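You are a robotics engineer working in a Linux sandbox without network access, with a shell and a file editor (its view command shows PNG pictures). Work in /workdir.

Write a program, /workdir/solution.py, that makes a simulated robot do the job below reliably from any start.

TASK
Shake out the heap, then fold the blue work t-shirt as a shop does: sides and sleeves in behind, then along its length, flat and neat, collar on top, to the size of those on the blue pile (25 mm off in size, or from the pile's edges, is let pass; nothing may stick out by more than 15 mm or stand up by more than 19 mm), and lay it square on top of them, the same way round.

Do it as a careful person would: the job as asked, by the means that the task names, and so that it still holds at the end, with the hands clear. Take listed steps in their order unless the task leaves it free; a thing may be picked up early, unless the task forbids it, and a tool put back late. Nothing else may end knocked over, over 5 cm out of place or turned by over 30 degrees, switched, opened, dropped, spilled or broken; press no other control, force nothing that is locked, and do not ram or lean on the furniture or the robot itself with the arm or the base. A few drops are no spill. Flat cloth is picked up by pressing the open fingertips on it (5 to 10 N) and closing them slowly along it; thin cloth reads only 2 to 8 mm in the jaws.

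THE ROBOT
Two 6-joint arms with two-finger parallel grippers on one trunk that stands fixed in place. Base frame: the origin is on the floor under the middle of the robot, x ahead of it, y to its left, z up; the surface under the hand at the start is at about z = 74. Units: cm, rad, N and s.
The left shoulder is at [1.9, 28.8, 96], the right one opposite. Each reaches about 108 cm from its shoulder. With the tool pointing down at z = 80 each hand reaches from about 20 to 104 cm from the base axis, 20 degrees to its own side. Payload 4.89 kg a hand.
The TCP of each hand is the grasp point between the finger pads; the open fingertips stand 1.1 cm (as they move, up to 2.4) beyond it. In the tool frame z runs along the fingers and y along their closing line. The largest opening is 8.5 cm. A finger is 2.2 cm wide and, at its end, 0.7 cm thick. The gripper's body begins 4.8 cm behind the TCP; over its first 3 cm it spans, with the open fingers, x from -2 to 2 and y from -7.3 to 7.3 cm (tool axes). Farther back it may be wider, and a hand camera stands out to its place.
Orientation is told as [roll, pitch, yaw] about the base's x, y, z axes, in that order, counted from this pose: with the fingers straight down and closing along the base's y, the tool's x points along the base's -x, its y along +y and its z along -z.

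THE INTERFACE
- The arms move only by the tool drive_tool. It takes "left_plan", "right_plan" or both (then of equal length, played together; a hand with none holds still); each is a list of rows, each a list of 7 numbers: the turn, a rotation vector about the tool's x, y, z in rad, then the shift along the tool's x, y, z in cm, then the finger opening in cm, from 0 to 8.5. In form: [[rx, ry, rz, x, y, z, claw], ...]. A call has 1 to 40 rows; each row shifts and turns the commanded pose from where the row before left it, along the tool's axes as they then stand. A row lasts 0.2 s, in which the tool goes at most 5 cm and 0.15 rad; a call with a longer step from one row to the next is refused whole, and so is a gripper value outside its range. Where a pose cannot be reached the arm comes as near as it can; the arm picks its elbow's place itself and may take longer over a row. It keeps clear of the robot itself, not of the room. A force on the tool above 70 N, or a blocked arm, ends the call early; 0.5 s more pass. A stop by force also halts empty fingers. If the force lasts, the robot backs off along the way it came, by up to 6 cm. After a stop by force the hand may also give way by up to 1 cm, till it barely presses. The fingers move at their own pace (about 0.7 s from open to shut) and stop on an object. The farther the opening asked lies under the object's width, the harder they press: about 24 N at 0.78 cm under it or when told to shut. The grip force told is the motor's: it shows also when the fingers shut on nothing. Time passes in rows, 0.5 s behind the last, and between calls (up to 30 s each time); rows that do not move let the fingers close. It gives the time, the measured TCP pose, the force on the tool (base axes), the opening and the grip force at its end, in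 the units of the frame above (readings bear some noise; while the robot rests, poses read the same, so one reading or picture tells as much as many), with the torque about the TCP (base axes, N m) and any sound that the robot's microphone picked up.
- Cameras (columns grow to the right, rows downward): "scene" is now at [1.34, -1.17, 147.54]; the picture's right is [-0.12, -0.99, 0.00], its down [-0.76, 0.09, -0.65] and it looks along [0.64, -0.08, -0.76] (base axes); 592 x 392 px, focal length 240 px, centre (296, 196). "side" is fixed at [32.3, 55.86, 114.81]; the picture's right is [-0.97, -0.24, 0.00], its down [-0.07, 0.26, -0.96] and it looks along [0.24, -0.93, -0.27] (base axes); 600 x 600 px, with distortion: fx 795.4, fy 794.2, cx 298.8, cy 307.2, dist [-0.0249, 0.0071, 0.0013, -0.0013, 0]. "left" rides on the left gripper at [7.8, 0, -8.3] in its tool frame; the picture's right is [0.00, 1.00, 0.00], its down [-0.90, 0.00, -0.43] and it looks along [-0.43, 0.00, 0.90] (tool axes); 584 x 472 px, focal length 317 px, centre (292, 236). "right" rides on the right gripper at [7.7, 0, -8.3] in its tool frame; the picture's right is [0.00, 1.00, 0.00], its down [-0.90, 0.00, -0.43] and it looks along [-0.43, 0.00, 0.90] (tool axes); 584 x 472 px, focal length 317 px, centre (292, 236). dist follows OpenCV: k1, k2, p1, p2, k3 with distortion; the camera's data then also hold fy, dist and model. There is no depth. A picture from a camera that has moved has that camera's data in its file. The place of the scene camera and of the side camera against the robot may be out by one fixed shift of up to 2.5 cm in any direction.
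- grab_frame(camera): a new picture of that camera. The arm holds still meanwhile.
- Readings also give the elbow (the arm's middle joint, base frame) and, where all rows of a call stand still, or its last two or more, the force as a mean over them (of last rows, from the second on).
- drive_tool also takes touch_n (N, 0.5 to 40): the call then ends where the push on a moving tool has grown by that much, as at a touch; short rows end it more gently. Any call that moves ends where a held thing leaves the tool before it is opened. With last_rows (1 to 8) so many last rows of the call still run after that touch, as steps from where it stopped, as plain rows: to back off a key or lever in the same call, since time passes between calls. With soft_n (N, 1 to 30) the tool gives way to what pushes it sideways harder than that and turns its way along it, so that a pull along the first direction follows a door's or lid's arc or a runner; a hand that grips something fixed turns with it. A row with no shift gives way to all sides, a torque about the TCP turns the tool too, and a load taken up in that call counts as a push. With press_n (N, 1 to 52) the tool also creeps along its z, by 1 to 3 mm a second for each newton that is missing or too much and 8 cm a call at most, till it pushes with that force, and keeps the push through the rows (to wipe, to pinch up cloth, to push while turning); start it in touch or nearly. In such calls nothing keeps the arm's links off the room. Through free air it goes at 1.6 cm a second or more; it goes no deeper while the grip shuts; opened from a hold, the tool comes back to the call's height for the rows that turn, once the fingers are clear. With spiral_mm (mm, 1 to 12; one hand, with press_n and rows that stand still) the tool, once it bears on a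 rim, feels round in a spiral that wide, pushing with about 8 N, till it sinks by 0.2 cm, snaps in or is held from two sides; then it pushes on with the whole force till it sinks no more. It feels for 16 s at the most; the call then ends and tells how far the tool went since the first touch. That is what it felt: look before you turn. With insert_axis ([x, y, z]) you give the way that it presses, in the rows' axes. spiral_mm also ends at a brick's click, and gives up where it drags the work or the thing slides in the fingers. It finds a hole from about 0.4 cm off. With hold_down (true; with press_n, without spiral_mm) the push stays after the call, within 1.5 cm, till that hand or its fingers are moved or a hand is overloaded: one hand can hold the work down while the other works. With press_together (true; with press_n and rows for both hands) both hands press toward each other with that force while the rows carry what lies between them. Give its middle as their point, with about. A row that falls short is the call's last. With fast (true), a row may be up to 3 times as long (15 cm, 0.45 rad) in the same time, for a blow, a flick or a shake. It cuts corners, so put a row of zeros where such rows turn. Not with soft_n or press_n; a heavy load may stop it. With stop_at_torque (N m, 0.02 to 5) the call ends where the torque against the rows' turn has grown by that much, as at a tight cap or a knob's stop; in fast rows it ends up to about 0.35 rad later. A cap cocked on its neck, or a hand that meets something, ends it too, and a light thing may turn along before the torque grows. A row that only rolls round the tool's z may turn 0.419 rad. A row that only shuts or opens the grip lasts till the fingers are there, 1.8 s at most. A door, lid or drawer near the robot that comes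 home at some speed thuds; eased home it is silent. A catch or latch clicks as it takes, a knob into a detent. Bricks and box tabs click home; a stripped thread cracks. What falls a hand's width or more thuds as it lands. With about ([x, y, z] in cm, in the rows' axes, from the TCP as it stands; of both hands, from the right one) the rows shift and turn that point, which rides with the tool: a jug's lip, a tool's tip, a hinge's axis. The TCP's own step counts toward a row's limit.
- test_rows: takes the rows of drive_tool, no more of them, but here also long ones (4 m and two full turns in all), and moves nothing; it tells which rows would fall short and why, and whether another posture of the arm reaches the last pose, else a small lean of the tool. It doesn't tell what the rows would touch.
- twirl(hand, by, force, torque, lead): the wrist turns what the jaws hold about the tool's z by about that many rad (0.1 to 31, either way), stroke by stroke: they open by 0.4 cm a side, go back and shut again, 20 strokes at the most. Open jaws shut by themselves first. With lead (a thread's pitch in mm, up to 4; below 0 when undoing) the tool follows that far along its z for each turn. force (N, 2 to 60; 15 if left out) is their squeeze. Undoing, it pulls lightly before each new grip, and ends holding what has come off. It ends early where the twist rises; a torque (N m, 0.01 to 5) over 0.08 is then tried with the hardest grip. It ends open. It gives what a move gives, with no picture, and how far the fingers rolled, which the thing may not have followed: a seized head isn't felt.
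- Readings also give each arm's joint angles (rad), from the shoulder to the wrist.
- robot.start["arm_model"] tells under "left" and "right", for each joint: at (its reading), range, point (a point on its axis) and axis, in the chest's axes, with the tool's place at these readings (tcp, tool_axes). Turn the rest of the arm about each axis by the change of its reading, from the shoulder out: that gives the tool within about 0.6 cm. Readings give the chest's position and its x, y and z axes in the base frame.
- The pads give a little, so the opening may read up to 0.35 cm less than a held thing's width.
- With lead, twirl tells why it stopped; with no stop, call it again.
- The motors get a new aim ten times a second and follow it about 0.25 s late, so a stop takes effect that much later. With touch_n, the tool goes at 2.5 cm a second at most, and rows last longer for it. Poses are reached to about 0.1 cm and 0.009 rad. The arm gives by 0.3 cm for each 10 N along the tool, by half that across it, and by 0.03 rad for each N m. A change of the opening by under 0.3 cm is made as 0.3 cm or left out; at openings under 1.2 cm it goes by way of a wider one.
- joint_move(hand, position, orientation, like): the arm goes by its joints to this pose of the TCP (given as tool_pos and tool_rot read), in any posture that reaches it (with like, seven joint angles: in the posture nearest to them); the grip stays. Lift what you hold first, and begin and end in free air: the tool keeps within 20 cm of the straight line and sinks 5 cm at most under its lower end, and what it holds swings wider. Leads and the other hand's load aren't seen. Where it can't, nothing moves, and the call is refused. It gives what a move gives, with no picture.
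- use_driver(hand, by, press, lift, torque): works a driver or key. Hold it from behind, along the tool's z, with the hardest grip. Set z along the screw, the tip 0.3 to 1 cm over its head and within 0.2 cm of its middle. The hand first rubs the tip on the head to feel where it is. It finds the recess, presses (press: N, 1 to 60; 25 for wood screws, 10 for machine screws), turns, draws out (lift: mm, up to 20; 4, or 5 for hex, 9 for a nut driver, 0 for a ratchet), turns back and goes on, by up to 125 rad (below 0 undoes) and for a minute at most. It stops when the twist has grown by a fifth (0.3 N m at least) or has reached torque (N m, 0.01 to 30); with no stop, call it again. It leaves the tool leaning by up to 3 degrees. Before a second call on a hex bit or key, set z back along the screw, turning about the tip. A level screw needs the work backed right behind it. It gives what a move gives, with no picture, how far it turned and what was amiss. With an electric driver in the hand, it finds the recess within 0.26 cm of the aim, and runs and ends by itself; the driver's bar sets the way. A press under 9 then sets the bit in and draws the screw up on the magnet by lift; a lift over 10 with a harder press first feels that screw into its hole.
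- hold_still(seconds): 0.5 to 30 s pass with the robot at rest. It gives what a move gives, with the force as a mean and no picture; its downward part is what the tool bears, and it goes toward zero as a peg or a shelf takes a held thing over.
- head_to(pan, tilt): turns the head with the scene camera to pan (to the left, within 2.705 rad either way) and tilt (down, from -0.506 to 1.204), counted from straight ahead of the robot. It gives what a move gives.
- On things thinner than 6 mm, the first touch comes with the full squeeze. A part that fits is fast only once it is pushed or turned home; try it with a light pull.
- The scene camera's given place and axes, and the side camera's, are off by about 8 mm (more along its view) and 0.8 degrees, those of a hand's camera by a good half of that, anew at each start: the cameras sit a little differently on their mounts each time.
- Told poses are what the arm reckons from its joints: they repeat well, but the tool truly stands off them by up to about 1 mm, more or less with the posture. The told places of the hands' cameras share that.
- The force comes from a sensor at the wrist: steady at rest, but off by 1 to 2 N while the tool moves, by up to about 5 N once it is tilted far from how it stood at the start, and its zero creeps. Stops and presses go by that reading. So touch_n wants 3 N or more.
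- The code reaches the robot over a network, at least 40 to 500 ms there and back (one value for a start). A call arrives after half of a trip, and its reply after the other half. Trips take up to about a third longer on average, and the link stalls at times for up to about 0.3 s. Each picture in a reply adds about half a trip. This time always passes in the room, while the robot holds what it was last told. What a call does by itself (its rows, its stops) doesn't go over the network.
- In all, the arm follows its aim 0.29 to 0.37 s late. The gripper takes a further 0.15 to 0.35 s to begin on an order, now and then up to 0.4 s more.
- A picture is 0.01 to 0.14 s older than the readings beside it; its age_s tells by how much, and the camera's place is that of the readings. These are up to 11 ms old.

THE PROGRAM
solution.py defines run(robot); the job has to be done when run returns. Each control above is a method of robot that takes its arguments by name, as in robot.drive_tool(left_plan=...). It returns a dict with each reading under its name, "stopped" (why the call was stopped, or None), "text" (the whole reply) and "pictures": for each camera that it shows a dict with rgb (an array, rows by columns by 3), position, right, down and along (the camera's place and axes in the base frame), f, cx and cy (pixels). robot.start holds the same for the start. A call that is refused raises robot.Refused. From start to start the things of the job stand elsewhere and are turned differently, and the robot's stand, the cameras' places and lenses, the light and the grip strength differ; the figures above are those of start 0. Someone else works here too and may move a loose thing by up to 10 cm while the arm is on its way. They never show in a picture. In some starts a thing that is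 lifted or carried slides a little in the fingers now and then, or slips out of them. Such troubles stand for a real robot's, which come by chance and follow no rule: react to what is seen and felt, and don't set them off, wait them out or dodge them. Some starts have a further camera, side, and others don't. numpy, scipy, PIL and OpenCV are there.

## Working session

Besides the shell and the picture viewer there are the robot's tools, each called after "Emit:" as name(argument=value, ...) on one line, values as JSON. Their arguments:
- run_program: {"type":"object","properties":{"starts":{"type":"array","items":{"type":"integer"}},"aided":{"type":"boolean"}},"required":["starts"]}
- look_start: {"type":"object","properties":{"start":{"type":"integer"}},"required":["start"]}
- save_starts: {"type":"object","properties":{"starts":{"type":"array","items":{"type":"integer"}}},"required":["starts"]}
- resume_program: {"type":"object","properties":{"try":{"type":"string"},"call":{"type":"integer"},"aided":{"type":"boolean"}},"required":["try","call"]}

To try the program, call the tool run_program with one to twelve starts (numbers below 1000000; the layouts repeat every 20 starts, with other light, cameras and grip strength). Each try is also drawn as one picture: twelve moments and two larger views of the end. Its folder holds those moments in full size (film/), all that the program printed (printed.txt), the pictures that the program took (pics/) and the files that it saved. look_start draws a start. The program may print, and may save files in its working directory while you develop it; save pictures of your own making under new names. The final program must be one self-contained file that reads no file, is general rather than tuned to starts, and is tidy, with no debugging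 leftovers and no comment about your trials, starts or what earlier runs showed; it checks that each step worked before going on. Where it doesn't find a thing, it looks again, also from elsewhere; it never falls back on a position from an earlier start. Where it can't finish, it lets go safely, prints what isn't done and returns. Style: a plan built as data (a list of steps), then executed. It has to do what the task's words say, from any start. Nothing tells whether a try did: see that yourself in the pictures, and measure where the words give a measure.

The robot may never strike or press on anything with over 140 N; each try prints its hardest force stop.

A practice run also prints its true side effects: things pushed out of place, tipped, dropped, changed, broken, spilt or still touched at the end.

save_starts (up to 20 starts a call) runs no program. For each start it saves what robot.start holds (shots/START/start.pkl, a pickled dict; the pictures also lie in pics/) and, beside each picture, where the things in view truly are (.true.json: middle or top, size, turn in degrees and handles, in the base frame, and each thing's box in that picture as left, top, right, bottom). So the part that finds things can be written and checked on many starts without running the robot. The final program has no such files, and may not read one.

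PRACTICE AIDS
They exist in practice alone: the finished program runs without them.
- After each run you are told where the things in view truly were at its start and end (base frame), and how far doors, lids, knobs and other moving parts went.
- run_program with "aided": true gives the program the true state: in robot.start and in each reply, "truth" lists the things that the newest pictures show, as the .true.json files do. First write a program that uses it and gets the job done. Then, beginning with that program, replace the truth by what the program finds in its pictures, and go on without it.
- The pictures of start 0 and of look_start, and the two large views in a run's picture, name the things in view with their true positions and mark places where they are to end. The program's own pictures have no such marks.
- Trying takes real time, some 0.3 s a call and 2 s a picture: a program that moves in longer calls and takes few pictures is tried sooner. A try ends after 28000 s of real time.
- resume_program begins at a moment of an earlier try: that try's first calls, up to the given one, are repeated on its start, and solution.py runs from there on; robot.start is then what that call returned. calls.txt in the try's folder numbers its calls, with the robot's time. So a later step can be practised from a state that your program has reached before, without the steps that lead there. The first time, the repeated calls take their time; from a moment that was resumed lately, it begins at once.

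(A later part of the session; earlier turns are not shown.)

```bash
cd /workdir; cat src/c_job.py
```

```text
# ---------------------------------------------------------------- handling cloth

HANG_AT, HANG_Z = np.array([46.0, -2.0]), 150.0
TUNE = dict(loop=1.7, taper=0.6, cuff=3, sleeve_z=3.0, hem_z=1.8, taut=0.5, arc=0.8, inset=5, bite=1.6, yaw0=1.2, yaw1=1.57, lean1=(0.45, 0.3), end_z=1.7, high=0.85, stroke=(3, 0), fold=1.5, t_along=6.2, t_inset=2.0, t_open=6)
THICK = 0.6                                     # jaws wider than this hold more than one corner


@dataclass
class Job:
    """What the steps know and hand on to one another."""
    arms: Arms
    pile: Frame = None
    pile_z: float = BENCH_Z + 3
    shirt: Frame = None
    cloth: np.ndarray = None                    # where the shirt was last seen in the plan view
    just_held: np.ndarray = None
    print_seen: bool = False


def shirt_in(job, pictures, z=BENCH_Z + 0.4):
    """The plan view of some pictures, and the shirt's patch in it."""
    view, valid = plan_view(pictures, z)
    found = patches(blue(view) & valid & NEAR_BENCH & ~job.pile.covers(GRID, 2.5))
    expect(found, 'the shirt is not to be seen')
    return view, found[0]


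def survey(job, z=BENCH_Z + 0.4):
    view, job.cloth = shirt_in(job, look_down(job.arms, (53, -9)), z)
    return view, job.cloth


def pinch(arms, grips, z=BENCH_Z, opening=4.0, force=7):
    """Presses the open fingertips on the cloth and closes them along it; grips is hand -> (point, yaw)."""
    aside, over, near, down, nudge = {}, {}, {}, {}, {}
    for hand, (point, yaw) in grips.items():
        lean = lean_for(hand, [*point, z + 3])
        if size(lean) > 0.01:                   # both fingertips have to stay level with the bench
            radial = nearest_angle(angle_of(lean), yaw, np.pi)
            yaw = radial + np.clip(yaw - radial, -0.8, 0.8)
            lean = heading(yaw) * (lean @ lean) / (heading(yaw) @ lean)
        tilt = size(lean)
        low = tips_at(point + unit(lean) * min(3 * tilt, 1) * 0.8 * np.cos(tilt),
                      z + 0.75 - 0.75 * (opening / 7) ** 2 * np.cos(tilt) + 1.1 * np.sin(tilt), lean)['point']
        aside[hand] = to([min(point[0], 70), SIDE[hand] * max(SIDE[hand] * point[1], 16), z + 28], yaw, claw=opening)
        over[hand], near[hand], down[hand] = (to(np.add(low, [0, 0, up]), yaw, lean, opening) for up in (11, 2, 0))
        nudge[hand] = np.r_[0.12 * heading(yaw), 0]
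    arms.move([aside] * (len(grips) - 1) + [over, near, {**down, 'rows': 2}])
    closing = [opening, opening, *np.linspace(opening, 1.2, 5)[1:]]
    arms.move([{h: to(by=nudge[h] * (-1) ** k, claw=claw) for h in grips} for k, claw in enumerate(closing)]
              + [each(grips, claw=0), each(grips)], press_n=force)
    expect(all(arms.holds(h) for h in grips), 'a pinch has caught no cloth')


def pinch_pair(arms, points, body, **how):
    """Pinches an edge with both hands, closing along the line between them; body is a point on the rest."""
    angle = angle_of(-left_of(points['left'] - points['right']))
    spin = np.pi * ((body - points['left']) @ heading(angle) > 0)
    grips = {}
    for h in HANDS:
        yaw = angle - SIDE[h] * spin
        arms.half_turn[h] = SIDE[h] * np.pi * (abs(yaw - arm_plane(h, points[h])[0]) > 3.5)
        grips[h] = points[h], yaw + arms.half_turn[h]
    pinch(arms, grips, **how)


def pinch_tip(job, hand, cloth, anchor):
    """Pinches the tip of the cloth that lies farthest from anchor, after a close look at it."""
    def tip_of(mask):
        points = GRID[mask & (GRID[..., 0] > BENCH_X[0] + 1)]
        expect(len(points), 'the shirt hangs off the bench')
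        return points[np.argmax(size(points - anchor))]

    rough = tip_of(cloth)
    job.arms.move([{hand: camera_aim([*rough, BENCH_Z + 30], 0.26)}])
    _, cloth = shirt_in(job, [hand_picture(job.arms, hand)], BENCH_Z + 0.7)
    tip = tip_of(cloth & (size(GRID - rough) < 11))
    job.arms.half_turn[hand] = 0.0
    yaw = nearest_angle(angle_of(tip - anchor) + np.pi / 2, 0, np.pi)
    pinch(job.arms, {hand: (bite_at(cloth, tip, 1.8), yaw)}, opening=4.5)


def shaking(hands):
    return [each(hands, by=[0, 0, -14]), each(hands, by=[0, 0, 14])] * 2


def hanging_view(arms, top):
    """The scene camera's view of the upright plane that the shirt hangs in. Returns it, the shirt's patch,
    and for each pixel how far down from top and how far across it lies (not a number where unseen)."""
    down, across = np.meshgrid(np.arange(12, 88, 1 / PIXELS), np.arange(-30, 19, 1 / PIXELS), indexing='ij')
    view, valid = resample([arms.picture('scene')],
                           np.dstack([np.full(down.shape, HANG_AT[0]), HANG_AT[1] + across, top - FINGERTIP - down]))
    found = [mask for mask in patches(blue(view) & valid) if down[mask].min() < 24]
    expect(found, 'the shirt does not hang from the hands')
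    return view, found[0], np.where(valid, down, np.nan), across


def trail(arms, hand):
    """Shakes the shirt from one hand and lowers it sideways, so that its lowest tip trails on the bench."""
    side, top = SIDE[hand], HANG_Z + 8
    arms.move([{hand: to(by=[0, 0, 8]), OTHER[hand]: to(by=[0, 0, 8], claw=4.5)},
               {hand: to([52, (arms.place(hand)[1] + HANG_AT[1]) / 2, 122], 0), OTHER[hand]: parked(OTHER[hand])},
               {hand: to([*HANG_AT, top])}, *shaking([hand]), {'rows': 3}])
    expect(arms.holds(hand), 'the shirt has slipped from the hand')
    _, cloth, down, _ = hanging_view(arms, top)
    length = np.nanmax(down[cloth])
    start, end, z = -3 - 17 * side, -3 + 24 * side, min(BENCH_Z + length + 7, top)
    arms.move([{hand: to([50, start, z])}, {'rows': 2},
               {hand: to([58, end, max(z - 46, BENCH_Z + 10)], lean=(0, -0.4 * side)), 'step': 7}])


def hang(job):
    """Hangs the shirt taut between the hands and shakes it. Returns how far down it reaches, and
    whether it hangs open from the hem's corners."""
    arms = job.arms
    span = np.clip(arms.span() - 3, 24, 64)
    arms.move([each(by=[0, 0, 10]), arms.abreast(HANG_AT + [9, 0], 108, span), arms.abreast(HANG_AT, HANG_Z, span)])
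    arms.move([{'step': 1, **{h: to(by=[0, SIDE[h] * (82 - span) / 2, 0]) for h in HANDS}}], touch_n=3.5)
    span = arms.span() - 1.2
    arms.move([arms.abreast(HANG_AT, HANG_Z, span), *shaking(HANDS), {'rows': 3}])
    expect(all(arms.holds(h) for h in HANDS), 'the shirt has slipped from a hand')
    view, cloth, down, across = hanging_view(arms, HANG_Z)
    depth = np.nanmax(down[cloth])
    shoulders = [np.nanmax(down[cloth & (np.abs(across - lane) < 2)], initial=0) for lane in (-16, 16)]
    body = (np.abs(across) < 15) & (down < 48)
    upright = abs(np.angle(rib_directions(view, cloth)[body].mean())) < 0.3
    job.print_seen = (cloth & ~blue(view) & (np.abs(across) < 12)).sum() > 8 * PIXELS ** 2
    return depth, 42 < span < 51 and 58 < depth < 74 and min(shoulders) > 49 and cloth[body].mean() > 0.95 and upright


def drag_on(arms, lane, span):
    """Waypoints that lower the hanging shirt before the bench and draw it on, the hands ending at lane's origin."""
    def way(x, z, **how):
        return arms.abreast(lane.at((x - lane.origin[0]) / np.cos(lane.angle)), z, span, lane.angle, **how)

    before, end = BENCH_X[0] - 6, lane.origin[0]
    return [way(before, HANG_Z, step=8), {'rows': 2}, way(before, HANG_Z - 20), way(before + 18, BENCH_Z + 22, step=8),
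            way(end - 15, BENCH_Z + 8, spin=0.4, step=8), way(end, BENCH_Z + 3.6, spin=0, step=5)]


def put_down(job, waypoints):
    """Plays the waypoints, lets go with both hands and notes where."""
    job.arms.move([*waypoints, each(claw=4.5), each(by=[0, 0, 12])])
    job.just_held = np.array([job.arms.place(h)[:2] for h in HANDS])
    job.arms.move(job.arms.withdrawn())


def spread(job, depth):
    """Lays the hanging shirt out on the bench."""
    span = job.arms.span()
    lane = Frame(np.array([np.clip(BENCH_X[0] + depth + 6, 84, 98), max(-13, span / 2 - 42)]), 0.0)
    put_down(job, drag_on(job.arms, lane, span))


def collar_frame(mask, angle):
    """The frame of a shirt whose sides are folded in, from the collar along roughly angle; the collar's misfit."""
    box = box_round(mask, angle)
    neck, misfit = fit_neck(mask, Frame(box.at(-2), box.angle), box.width / 2 - 2, turn=0)
    start = box.local(neck.origin)[0]
    return Frame(box.at(start), box.angle, box.length - start, box.width), misfit


# ---------------------------------------------------------------- the steps

def see_pile(job, pictures):
    view, valid = plan_view(pictures, job.pile_z - 0.6)
    found = [(mask, box_round(mask, np.pi)) for mask in patches(blue(view) & valid & NEAR_BENCH)]
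    found = [mask for mask, box in found if 600 < area(mask) > 0.9 * box.length * box.width and box.length < 50]
    return collar_frame(found[0], np.pi)[0] if found else None


def look_at_pile(job):
    """Measures the pile anew; it keeps the old measure while the shirt lies against the pile."""
    job.pile = see_pile(job, look_down(job.arms, job.pile.at(job.pile.length / 2), (0.02, 0.5))) or job.pile


def calibrate(job):
    """Finds how the left hand's camera sits on its mount, from several views of the print on the pile."""
    pictures, spots = [], []
    for offset, tilt, yaw in (((0, 0, 46), 0.5, 0), ((0, 0, 46), 0.1, 0), ((0, -30, 46), 0.15, 0), ((0, -6, 24), 0.4, 0),
                              ((0, -6, 24), 0.1, -1.5), ((-12, -20, 44), -0.25, -1.5), ((6, -6, 44), 0.2, -2.6),
                              ((0, -4, 44), 0.3, -1.3)):
        job.arms.move([dict(left=camera_aim(np.r_[job.pile.at(job.pile.length / 2), job.pile_z] + offset, tilt, yaw))])
        picture = job.arms.picture('left')
        picture['last_row'] = picture['cy'] + 0.2 * picture['f']
        view, valid = plan_view([picture], job.pile_z)
        warm = np.clip((view[..., 0] - view[..., 2]) / (view.sum(2) + 30) + 0.03, 0, None) * job.pile.covers(GRID, -4)
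        warm *= valid
        spot = (GRID * warm[..., None]).sum((0, 1)) / max(warm.sum(), 1e-9)
        if warm.sum() > 5 and valid[size(GRID - spot) < 8].all():
            pictures.append(picture)
            spots.append(np.r_[spot, job.pile_z])

    def misfit(guess):
        errors = [project(remounted(p, guess), np.r_[guess[6:], job.pile_z]) - project(p, s) for p, s in zip(pictures, spots)]
        return np.r_[np.ravel(errors) / 0.5, guess[:6] / [0.5, 0.5, 0.8, 0.008, 0.008, 0.008]]

    if len(pictures) >= 4:
        job.arms.mount_error['left'] = optimize.least_squares(misfit, np.r_[np.zeros(6), spots[0][:2]]).x[:6]


def find_pile(job):
    arms, pictures, job.pile = job.arms, [], None
    arms.call('head_to', pan=0.0, tilt=0.8)
    for y in (40, 15, -15):
        pictures += look_down(arms, (53, y))
        job.pile = job.pile or see_pile(job, pictures[-2:])
        if job.pile:
            break
    expect(job.pile, 'the pile is not to be seen')
    arms.move([dict(left=tips_at(job.pile.at(job.pile.length / 2), BENCH_Z + 11, yaw=0, claw=0))])
    expect(arms.move([dict(left=to(by=[0, 0, -10]), step=1)], touch_n=3), 'the top of the pile is not to be felt')
    job.pile_z = arms.place('left')[2] - FINGERTIP
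    arms.move([dict(left=to(by=[0, 0, 10], claw=4))])
    calibrate(job)
    look_at_pile(job)


def shake_out(job):
    """Goes from tip to lowest tip, hand to hand, till two far corners are held; then spreads the shirt."""
    arms = job.arms
    _, cloth = survey(job)
    middle = GRID[cloth].mean(0)
    hand = 'left' if GRID[cloth][np.argmax(size(GRID[cloth] - middle)), 1] > 10 else 'right'
    if hand == 'right':
        arms.move([dict(left=parked('left'))])
    pinch_tip(job, hand, cloth, middle)
    for turn in range(4):
        trail(arms, hand)
        thin, anchor = arms.width(hand) < THICK, arms.place(hand)[:2]
        _, cloth = shirt_in(job, [arms.picture('scene')])
        hand = OTHER[hand]
        pinch_tip(job, hand, cloth & (SIDE[hand] * (GRID[..., 1] - anchor[1]) > 17), anchor)
        if turn > 0 and thin:
            break
    spread(job, hang(job)[0])


def take_hem(job):
    """Takes up the likeliest pair of corners; if that is not the hem, spreading from it lays the hem bare."""
    for _ in range(4):
        view, cloth = survey(job)
        choices = []
        for score, ends in corner_pairs(view, cloth, job.just_held):
            ways = [dict(zip(HANDS, order)) for order in (ends, ends[::-1])]
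            if score > 0.6 and max(map(room_for, ways)) > 0:
                choices.append(max(ways, key=room_for))
        expect(choices, 'no pair of corners lies open')
        pinch_pair(job.arms, {h: bite_at(cloth, choices[0][h]) for h in HANDS}, GRID[cloth].mean(0))
        depth, by_hem = hang(job)
        if by_hem:
            return
        spread(job, depth)
    raise Setback('the hem has not come to hand')


def turn_round(job):
    """If the front faces the robot, lays the hem down pointing away from it and changes hands."""
    arms, span = job.arms, job.arms.span()
    if not job.print_seen:
        return
    put_down(job, [arms.abreast((53, -22), 145, span - 2, 0.7, step=9), arms.abreast((55, -25), 113, span, 0.9, step=8),
                   arms.abreast((61, -17), 92, span, 1.3, 1.0, step=7), arms.abreast((64, 0), 77.6, span, np.pi / 2, 0, step=6)])
    _, cloth = survey(job)
    corners = {h: bite_at(cloth, held + [0, 3] + 3 * unit(held - job.just_held.mean(0)))
               for h, held in zip(HANDS, job.just_held[::-1])}
    pinch_pair(arms, corners, GRID[cloth].mean(0))
    expect(hang(job)[1], 'the shirt does not hang open from its hem')
    expect(not job.print_seen, 'the front still faces the robot')


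def lay_face_down(job):
    """Lays the shirt out beside the pile, collar near."""
    beside = GRID[job.pile.covers(GRID) & (np.abs(GRID[..., 0] - BENCH_X[0] - 18) < 8)][:, 1].min() - 36
    lane = Frame(np.array([BENCH_X[0] + 65, -4.0]), np.arctan2(-4 - beside, 47))
    put_down(job, drag_on(job.arms, lane, job.arms.span()))
    job.just_held = None
    view, cloth = survey(job)
    neck, misfit = fit_neck(cloth, Frame(lane.at(lane.local(GRID[cloth])[:, 0].min()), lane.angle), 18, turn=1)
    end = far_end(lane, cloth, 0, 6) - 6
    hem = lane.at(end, (edge(lane, cloth, end, 1) - edge(lane, cloth, end, -1)) / 2)
    job.shirt = Frame(neck.origin, angle_of(hem - neck.origin), size(hem - neck.origin) + 6)
    expect(misfit < 0.8 and job.shirt.length > 64, 'the shirt does not lie flat')
    expect((~blue(view) & ndimage.binary_erosion(cloth, iterations=8)).sum() < 8 * PIXELS ** 2, 'the shirt lies face up')


def fold_side(job, side):
    """Turns one side over the back, taut between a hand at the sleeve and a hand at the hem."""
    arms, shirt, cloth = job.arms, job.shirt, job.cloth
    far, near = HANDS[::side]
    outward = side * shirt.axes[1]
    sleeve = TUNE['cuff'] + max(range(12, 20), key=lambda along: edge(shirt, cloth, along, side))
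    hem = far_end(shirt, cloth, side * 20) - 1.8
    along = {near: sleeve, far: hem}
    crease = {near: job.pile.width / 2 + TUNE['loop'], far: job.pile.width / 2 + TUNE['loop'] - TUNE['taper']}
    reach = {h: edge(shirt, cloth, along[h], side) - 1.4 - crease[h] for h in HANDS}

    def over(hand, turn):
        low, lean, taut = (TUNE['sleeve_z'], 0.8, -1) if hand == near else (TUNE['hem_z'], 0, 1)
        point = shirt.at(along[hand] + taut * TUNE['taut'] * np.sin(turn), side * (crease[hand] + reach[hand] * np.cos(turn)))
        return tips_at(point, BENCH_Z + TUNE['arc'] * reach[hand] * np.sin(turn) + low * turn / np.pi, outward * lean)

    arms.move([{far: parked(far)}])
    pinch(arms, {near: (shirt.at(sleeve, side * (crease[near] + reach[near])), shirt.angle)}, opening=3.5)
    arms.move([{near: tips_at(shirt.at(sleeve, side * 23), BENCH_Z + max(crease[near] + reach[near] - 23, 4), outward * 0.8)},
               {far: to([*shirt.at(hem - 22, side * 34), BENCH_Z + 22], shirt.angle)}])
    pinch(arms, {far: (shirt.at(hem, side * (crease[far] + reach[far])), shirt.angle)}, opening=3.5)
    arms.move([{'step': 5, **{h: over(h, turn) for h in HANDS}} for turn in np.linspace(1.0, np.pi, 6)])
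    expect(all(arms.holds(h) for h in HANDS), 'the side has slipped from a hand')
    arms.move([{near: to(claw=2.2), far: to(claw=3.5)},
               {near: to(by=[*(-3 * outward), 2.5]), far: to(by=[*(-2 * outward), 0.4]), 'rows': 2}, each(by=[0, 0, 9]),
               *arms.withdrawn()])


def fold_sides(job):
    for side in (1, -1):
        fold_side(job, side)
        _, cloth = survey(job, BENCH_Z + 0.7)
    job.shirt, misfit = collar_frame(cloth, job.shirt.angle)
    expect(misfit < 1.0 and abs(job.shirt.width - job.pile.width) < 2.5, 'the sides have not folded in evenly')


def fold_length(job):
    """Carries the hem up to the shoulders, with the fingers tipped inward so that the sides stay turned in."""
    arms, shirt, cloth, T = job.arms, job.shirt, job.cloth, TUNE
    across = {h: SIDE[h] * (edge(shirt, cloth, shirt.length - 3, SIDE[h]) - T['inset']) for h in HANDS}
    along = {h: far_end(shirt, cloth, across[h] * 0.85) - T['bite'] for h in HANDS}
    pinch(arms, {h: (shirt.at(along[h], across[h]), shirt.angle - SIDE[h] * T['yaw0']) for h in HANDS}, z=BENCH_Z + 0.2, opening=4.5)
    fold, start = job.pile.length + T['fold'], {h: arms.state(h) for h in HANDS}

    def way(turn):
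        aims, part = {'step': 6}, turn / np.pi
        for h in HANDS:
            reach, lean = along[h] - fold, np.array([T['lean1'][0], -SIDE[h] * T['lean1'][1]]) @ shirt.axes
            aims[h] = tips_at(shirt.at(fold + reach * np.cos(turn), across[h]), BENCH_Z + T['high'] * reach * np.sin(turn) + T['end_z'] * part,
                              start[h][4:6] * (1 - part) + lean * part, yaw=start[h][3] * (1 - part) + (shirt.angle - SIDE[h] * T['yaw1']) * part)
        return aims

    arms.move([way(turn) for turn in np.linspace(0, np.pi, 9)[1:]])
    expect(all(arms.holds(h) for h in HANDS), 'the hem has slipped from a hand')
    outward = {h: to(by=[*(np.array([-T['stroke'][0], SIDE[h] * T['stroke'][1]]) @ shirt.axes), 0.5]) for h in HANDS}
    arms.move([each(claw=3.5), {**outward, 'rows': 2}, each(by=[0, 0, 12], lean=(0, 0))])
    _, cloth = survey(job, BENCH_Z + 1.5)
    job.shirt, misfit = collar_frame(cloth, shirt.angle)
    expect(abs(job.shirt.length - job.pile.length) < 3 and abs(job.shirt.width - job.pile.width) < 3,
           'the folded shirt is not the size of the pile')


def lay_on_pile(job):
    """Takes all layers at the shoulders, swings the folded shirt face up and lays it on the pile."""
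    arms, shirt, along = job.arms, job.shirt, TUNE['t_along']
    look_at_pile(job)
    pile, drop, top = job.pile, shirt.length - along, job.pile_z + FINGERTIP
    points = {h: shirt.at(along, SIDE[h] * (edge(shirt, job.cloth, along + 1, SIDE[h]) - TUNE['t_inset'])) for h in HANDS}
    pinch_pair(arms, points, shirt.at(shirt.length), z=BENCH_Z + 0.6, opening=TUNE['t_open'], force=9)
    span, end = size(points['left'] - points['right']), along + (pile.length - shirt.length) / 2

    def lift(along, z, spin=0.5):
        return arms.abreast(shirt.at(along), z, span, shirt.angle, spin * np.pi, step=6)

    def lay(along, up, spin=0.5, step=4):
        way = arms.abreast(pile.at(along), top + up, span, nearest_angle(pile.angle + np.pi, 0), spin * np.pi, step=step)
        way['right']['lean'] = (0, 0.4)         # keeps its wrist away from the left arm
        return way

    arms.move([lift(along + 2, BENCH_Z + 8, 0.85), lift(along + 12, BENCH_Z + 21, 0.65),
               lift(shirt.length - 6, BENCH_Z + drop + 1), lift(shirt.length - 6, top + drop + 5),
               lay(end + drop + 1, drop + 4, step=6), {'rows': 7}])
    arms.move([lay(end + drop + 0.5, drop - 1), lay(end + 0.6 * drop, 0.75 * drop), lay(end + 0.25 * drop, 0.38 * drop, 0.25),
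               lay(end + 2, 4, 0), lay(end, 1.3, 0, step=2)])
    outward = {h: to(by=[*(-3 * SIDE[h] * left_of(heading(pile.angle))), 0.4]) for h in HANDS}
    arms.move([each(claw=4.5), {**outward, 'rows': 2}, each(by=[-3, 0, 12])])
    look_down(arms, pile.at(pile.length / 2), (0.02, 0.5))


def let_go(job):
    """Sets down whatever is held in the middle of the bench, and takes the hands clear."""
    arms = job.arms
    holding = [h for h in HANDS if arms.holds(h)]
    half = min(arms.span() / 2, 20) if len(holding) == 2 else 0
    free = {h: parked(h) for h in HANDS if h not in holding}
    moves = [[{h: to(by=[0, 0, 6 * (arms.place(h)[2] < 130)]) for h in HANDS}, free]]
    if holding:
        moves += [[{h: to([x, SIDE[h] * half - 12, z], 0) for h in holding} for x, z in ((48, 145), (56, 115), (74, 82))]]
    for waypoints in moves + [[each(claw=4.5), each(holding, by=[0, 0, 12])], [{h: parked(h) for h in HANDS}]]:
        try:
            arms.move(waypoints)
        except (Setback, arms.robot.Refused):
            continue
    job.just_held = None


# ---------------------------------------------------------------- the plan

@dataclass
class Step:
    name: str
    do: Callable
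    back_to: str                                # where to go on if the step does not come off


PLAN = [
    Step('find the pile', find_pile, back_to='find the pile'),
    Step('shake out the heap', shake_out, back_to='shake out the heap'),
    Step('take up the hem', take_hem, back_to='shake out the heap'),
    Step('turn the back to the robot', turn_round, back_to='take up the hem'),
    Step('lay the shirt face down', lay_face_down, back_to='take up the hem'),
    Step('fold in the sides and sleeves', fold_sides, back_to='shake out the heap'),
    Step('fold along the length', fold_length, back_to='shake out the heap'),
    Step('lay the shirt on the pile', lay_on_pile, back_to='shake out the heap'),
]
MOST_SETBACKS = 12


def run(robot):
    job, names = Job(Arms(robot)), [step.name for step in PLAN]
    index = setbacks = 0
    while index < len(PLAN):
        step = PLAN[index]
        try:
            step.do(job)
            index += 1
        except (Setback, robot.Refused) as reason:
            print(f'Could not {step.name}: {reason}')
            let_go(job)
            setbacks += 1
            if setbacks > MOST_SETBACKS:
                print('Not done:', '; '.join(names[index:]))
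                return
            index = names.index(step.back_to)
    job.arms.move([{h: parked(h) for h in HANDS}])
    print('The shirt lies folded on the pile.')
```

```bash
cd /workdir; cat src/hooks.py; cat mk.sh; cat dev/ed.py; cat dev/var.py; cat tmp/b14.py
```

```text
# ---- practice-only logging
import time as _time, pickle as _pickle, traceback as _tb
_LOG=open('log.txt','w'); _TXT=open('texts.txt','w'); np.set_printoptions(legacy='1.25')
def _f(x):
    if isinstance(x,Frame): return f'F({x.origin[0]:.1f},{x.origin[1]:.1f},{np.degrees(x.angle):.1f}deg,{x.length:.1f}x{x.width:.1f})'
    if isinstance(x,np.ndarray): return str(np.round(x,1).tolist()).replace(' ','')
    if isinstance(x,(tuple,list)): return '('+','.join(map(_f,x))+')'
    if isinstance(x,dict): return _f(list(x.values()))
    return str(round(x,2)) if isinstance(x,float) else str(x)
def log(*a): print(*map(_f,a),file=_LOG,flush=True)
class _Stop(BaseException): pass
_S=dict(n=0,truth='',t0=None,cap=1e9,last=None,step='',stop_at=())
_call=Arms.call
def _logged(s,name,**k):
    t=_time.time(); t0=s.reading['t']
    if _S['t0'] is None: _S['t0']=t0
    o=_call(s,name,**k); _S['n']+=1; L=s.reading; n=_S['n']
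    tr=[x for x in (o.get('truth') or []) if x.get('name','').startswith('blue')]
    if name=='grab_frame':
        _pickle.dump({'pic':o['pictures'][k['camera']],'truth':o.get('truth'),'mount':s.mount_error.get(k['camera'])},open(f'p{n:03d}.pkl','wb'))
        if tr:
            x=str([tr[0][a] for a in ('top_z','own_corners','neck','lies_open')]).replace(' ',''); _S['last']=tr[0]
            if x!=_S['truth']: log(f'#{n} pic',k['camera'],x)
            _S['truth']=x
        return o
    extra=[l[:150] for l in o.get('text','').split('\n') if 'reach' in l or 'short' in l or 'sound' in l]
    log(f"#{n} t={L['t']} dt={L['t']-t0:.1f} n={max([len(v) for a,v in k.items() if a.endswith('plan')]+[0])} r={_time.time()-t:.0f}", *[f"|{np.round(L[h+'_tool_pos'],1).tolist()} w={L[h+'_grip_width']} F={np.round(L[h+'_wrist_force']).astype(int).tolist()}".replace(', ',',') for h in HANDS],(o.get('stopped') or '')[:90],*extra)
    _TXT.write(f'#{n} {name} '+o.get('text','')+'\n'); _TXT.flush()
    if _S['step'] in _S.get('film',()) and name=='drive_tool' and (min(L[h+'_tool_pos'][2] for h in HANDS)<100 or any(s.holds(h) for h in HANDS)):
        for c in _S['cams']+['scene']*(_S['step']=='lay_on_pile'): cv2.imwrite(f's{n:03d}_{c}.jpg',s.robot.grab_frame(camera=c)['pictures'][c]['rgb'][:,:,::-1])
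    return o
Arms.call=_logged
def keep(name,view,mask=None,marks=()):
    _pickle.dump({'view':np.ascontiguousarray(np.clip(view[:,:,::-1],0,255).astype('u1')),'mask':mask,'marks':marks,'truth':_S['last']},open(f"v{_S['n']:03d}_{name}.pkl",'wb'))
def _wrap(name,after):
    f=globals()[name]
    def g(*a,**k):
        r=f(*a,**k); after(r,*a,**k); return r
    globals()[name]=g
_wrap('survey',lambda r,job,*a,**k:keep(_S['step'],*r))
_wrap('see_pile',lambda r,job,p:log('  pile',r,job.pile_z))
_wrap('calibrate',lambda r,job:log('  mount',job.arms.mount_error['left']*[10,10,10,1000,1000,1000]))
def _hung(r,job):
    log('  hang',r,job.arms.span(),'print',job.print_seen)
    if not r[1] and job.arms.reading['t']-_S['t0']>_S['cap']: log('CAP'); raise _Stop()
_wrap('hang',_hung)
_wrap('hanging_view',lambda r,arms,top:(log('  hangs',float(np.nanmax(r[2][r[1]]))),cv2.imwrite(f"h{_S['n']:03d}.jpg",r[0][:,::-1,::-1].astype('u1'))))
_wrap('shirt_in',lambda r,job,p,*a:(keep('scene',*r),log('  edges',[(round(edge(job.shirt,r[1],v,1),1),round(edge(job.shirt,r[1],v,-1),1)) for v in (7,11,18,26,34,42,50,58,64)])) if _S['step']=='fold_sides' and len(p)==1 else 0)
_wrap('fit_neck',lambda r,*a,**k:log('  neck',r))
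_wrap('collar_frame',lambda r,m,a:log('  collar',r,[(round(edge(r[0],m,v,1),1),round(edge(r[0],m,v,-1),1)) for v in range(6,int(r[0].length),6)]))
_wrap('corner_pairs',lambda r,*a:log('  pairs',r[:3]))
_pinch=pinch
def pinch(arms,grips,**k):
    log('  pinch',list(grips),grips); _pinch(arms,grips,**k)
def _step(step):
    do=step.do; tag=do.__name__
    def g(job):
        t=job.arms.reading['t']-(_S['t0'] or 0)
        if t>_S['cap'] and tag in ('shake_out','take_hem'): log('CAP'); raise _Stop()
        _S['step']=tag; log('STEP',tag,job.shirt)
        try: do(job)
        except Setback as e:
            log('SETBACK',tag,e)
            if any(w in str(e) for w in _S.get('go_on',())) and 23<job.shirt.width<36 and (job.shirt.length>64 if tag=='fold_sides' else 30<job.shirt.length<42): return
            if tag in _S['stop_at']: raise _Stop()
            raise
        finally:
            if tag=='fold_length' and _S.get('profile') and job.shirt.length<50: job.arms.move([dict(left=camera_aim([job.shirt.at(18)[0],job.shirt.at(18)[1]+40,86],1.3,-1.57))]); job.arms.picture('left'); job.arms.move([dict(left=to(by=[0,0,25]))])
        if tag=='lay_on_pile': _final(job)
    step.do=g
def _side(job):
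    P=job.pile; job.arms.move([dict(left=camera_aim([P.at(P.length/2)[0],4,84],1.35,1.57))]); job.arms.picture('left')
def _final(job):
    arms,P=job.arms,job.pile
    def top():
        pics=look_down(arms,P.at(P.length/2),(0.02,0.5))
        keep('pile',plan_view(pics,job.pile_z+1.8)[0],None,[[P.at(a,c) for a,c in ((0,-P.width/2),(0,P.width/2),(P.length,P.width/2),(P.length,-P.width/2))]])
    top(); _side(job)
    if not _S.get('press'): return
    arms.move([dict(left=to(by=[0,0,15]))])
    for a,c in ((P.length-2.5,P.width/2-2.5),(P.length-2.5,0),(P.length-2.5,2.5-P.width/2)):
        X=P.at(a,c); lean=lean_for('left',[*X,82])
        arms.move([dict(left=tips_at(X,job.pile_z+9,lean,yaw=0,claw=2.0)),dict(left=to(by=[0,0,-4]))])
        arms.move([dict(left=to(by=[0,0,-6]),step=1)],touch_n=12); arms.move([dict(left=to(by=[0,0,9]))]); arms.picture('left')
    top(); _side(job)


for _s in PLAN: _step(_s)
_run=run
def run(robot):
    _S['cams']=['side' if 'side' in robot.start.get('pictures',()) else 'scene']
    if _S.get('variants'):
        k=int(np.argmin([size(np.array(p)-robot.start['left_tool_pos']) for p,_ in _S['variants']])); TUNE.update(_S['variants'][k][1]); log('VARIANT',str(_S['variants'][k][1]))
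    try: _run(robot)
    except _Stop: pass
    except Exception: log('CRASH',_tb.format_exc()); raise
#!/bin/bash
# usage: mk.sh [extra python lines for practice]
cd /workdir; cat src/a_head.py src/b_see.py src/c_job.py > src/final.py; cat src/final.py src/hooks.py > solution.py; for l in "$@"; do echo "$l" >> solution.py; done
import re
A,B,C,H='/workdir/src/a_head.py','/workdir/src/b_see.py','/workdir/src/c_job.py','/workdir/src/hooks.py'
def sub(f,a,b):
    s=open(f).read(); assert s.count(a)==1,(f,a,s.count(a)); open(f,'w').write(s.replace(a,b))
def subdef(f,name,new):
    s=open(f).read(); m=re.search(r'^def '+name+r'\(.*?(?=^\S|\Z)',s,re.S|re.M); assert m,name
    open(f,'w').write(s[:m.start()]+(new.strip('\n')+'\n\n\n' if new.strip() else '')+s[m.end():])
import pickle
def line(d):
    return "_S['variants']="+repr([(list(pickle.load(open(f'/workdir/shots/{n}/start.pkl','rb'))['left_tool_pos']),v) for n,v in d.items()])
import sys; sys.path.insert(0,'/workdir/dev')
from var import line
A=dict(inset=3.0,yaw0=0,yaw1=3.14,lean1=(0,.55),end_z=2.0,stroke=(0,2))
B=dict(inset=4.4,bite=1.1,yaw0=0,yaw1=0,lean1=(.5,0),end_z=1.6,stroke=(3,0))
C=dict(inset=5.0)
T1=dict(t_along=7.4); T2=dict(t_along=6.4); T3=dict(t_along=7.0,t_inset=3.2,t_open=5)
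print(line({0:{**C,**T1},1:{**C,**T2},2:{**C,**T3},3:{**A,**T2},4:{**B,**T2},5:{**C,**T2,'inset':5.8},6:{**A,**T1},7:{**B,**T3},8:{**C,**T1,'inset':4.2},9:{**C,**T3,'inset':5.8},10:{**A,**T3},11:{**B,**T1}}))
```

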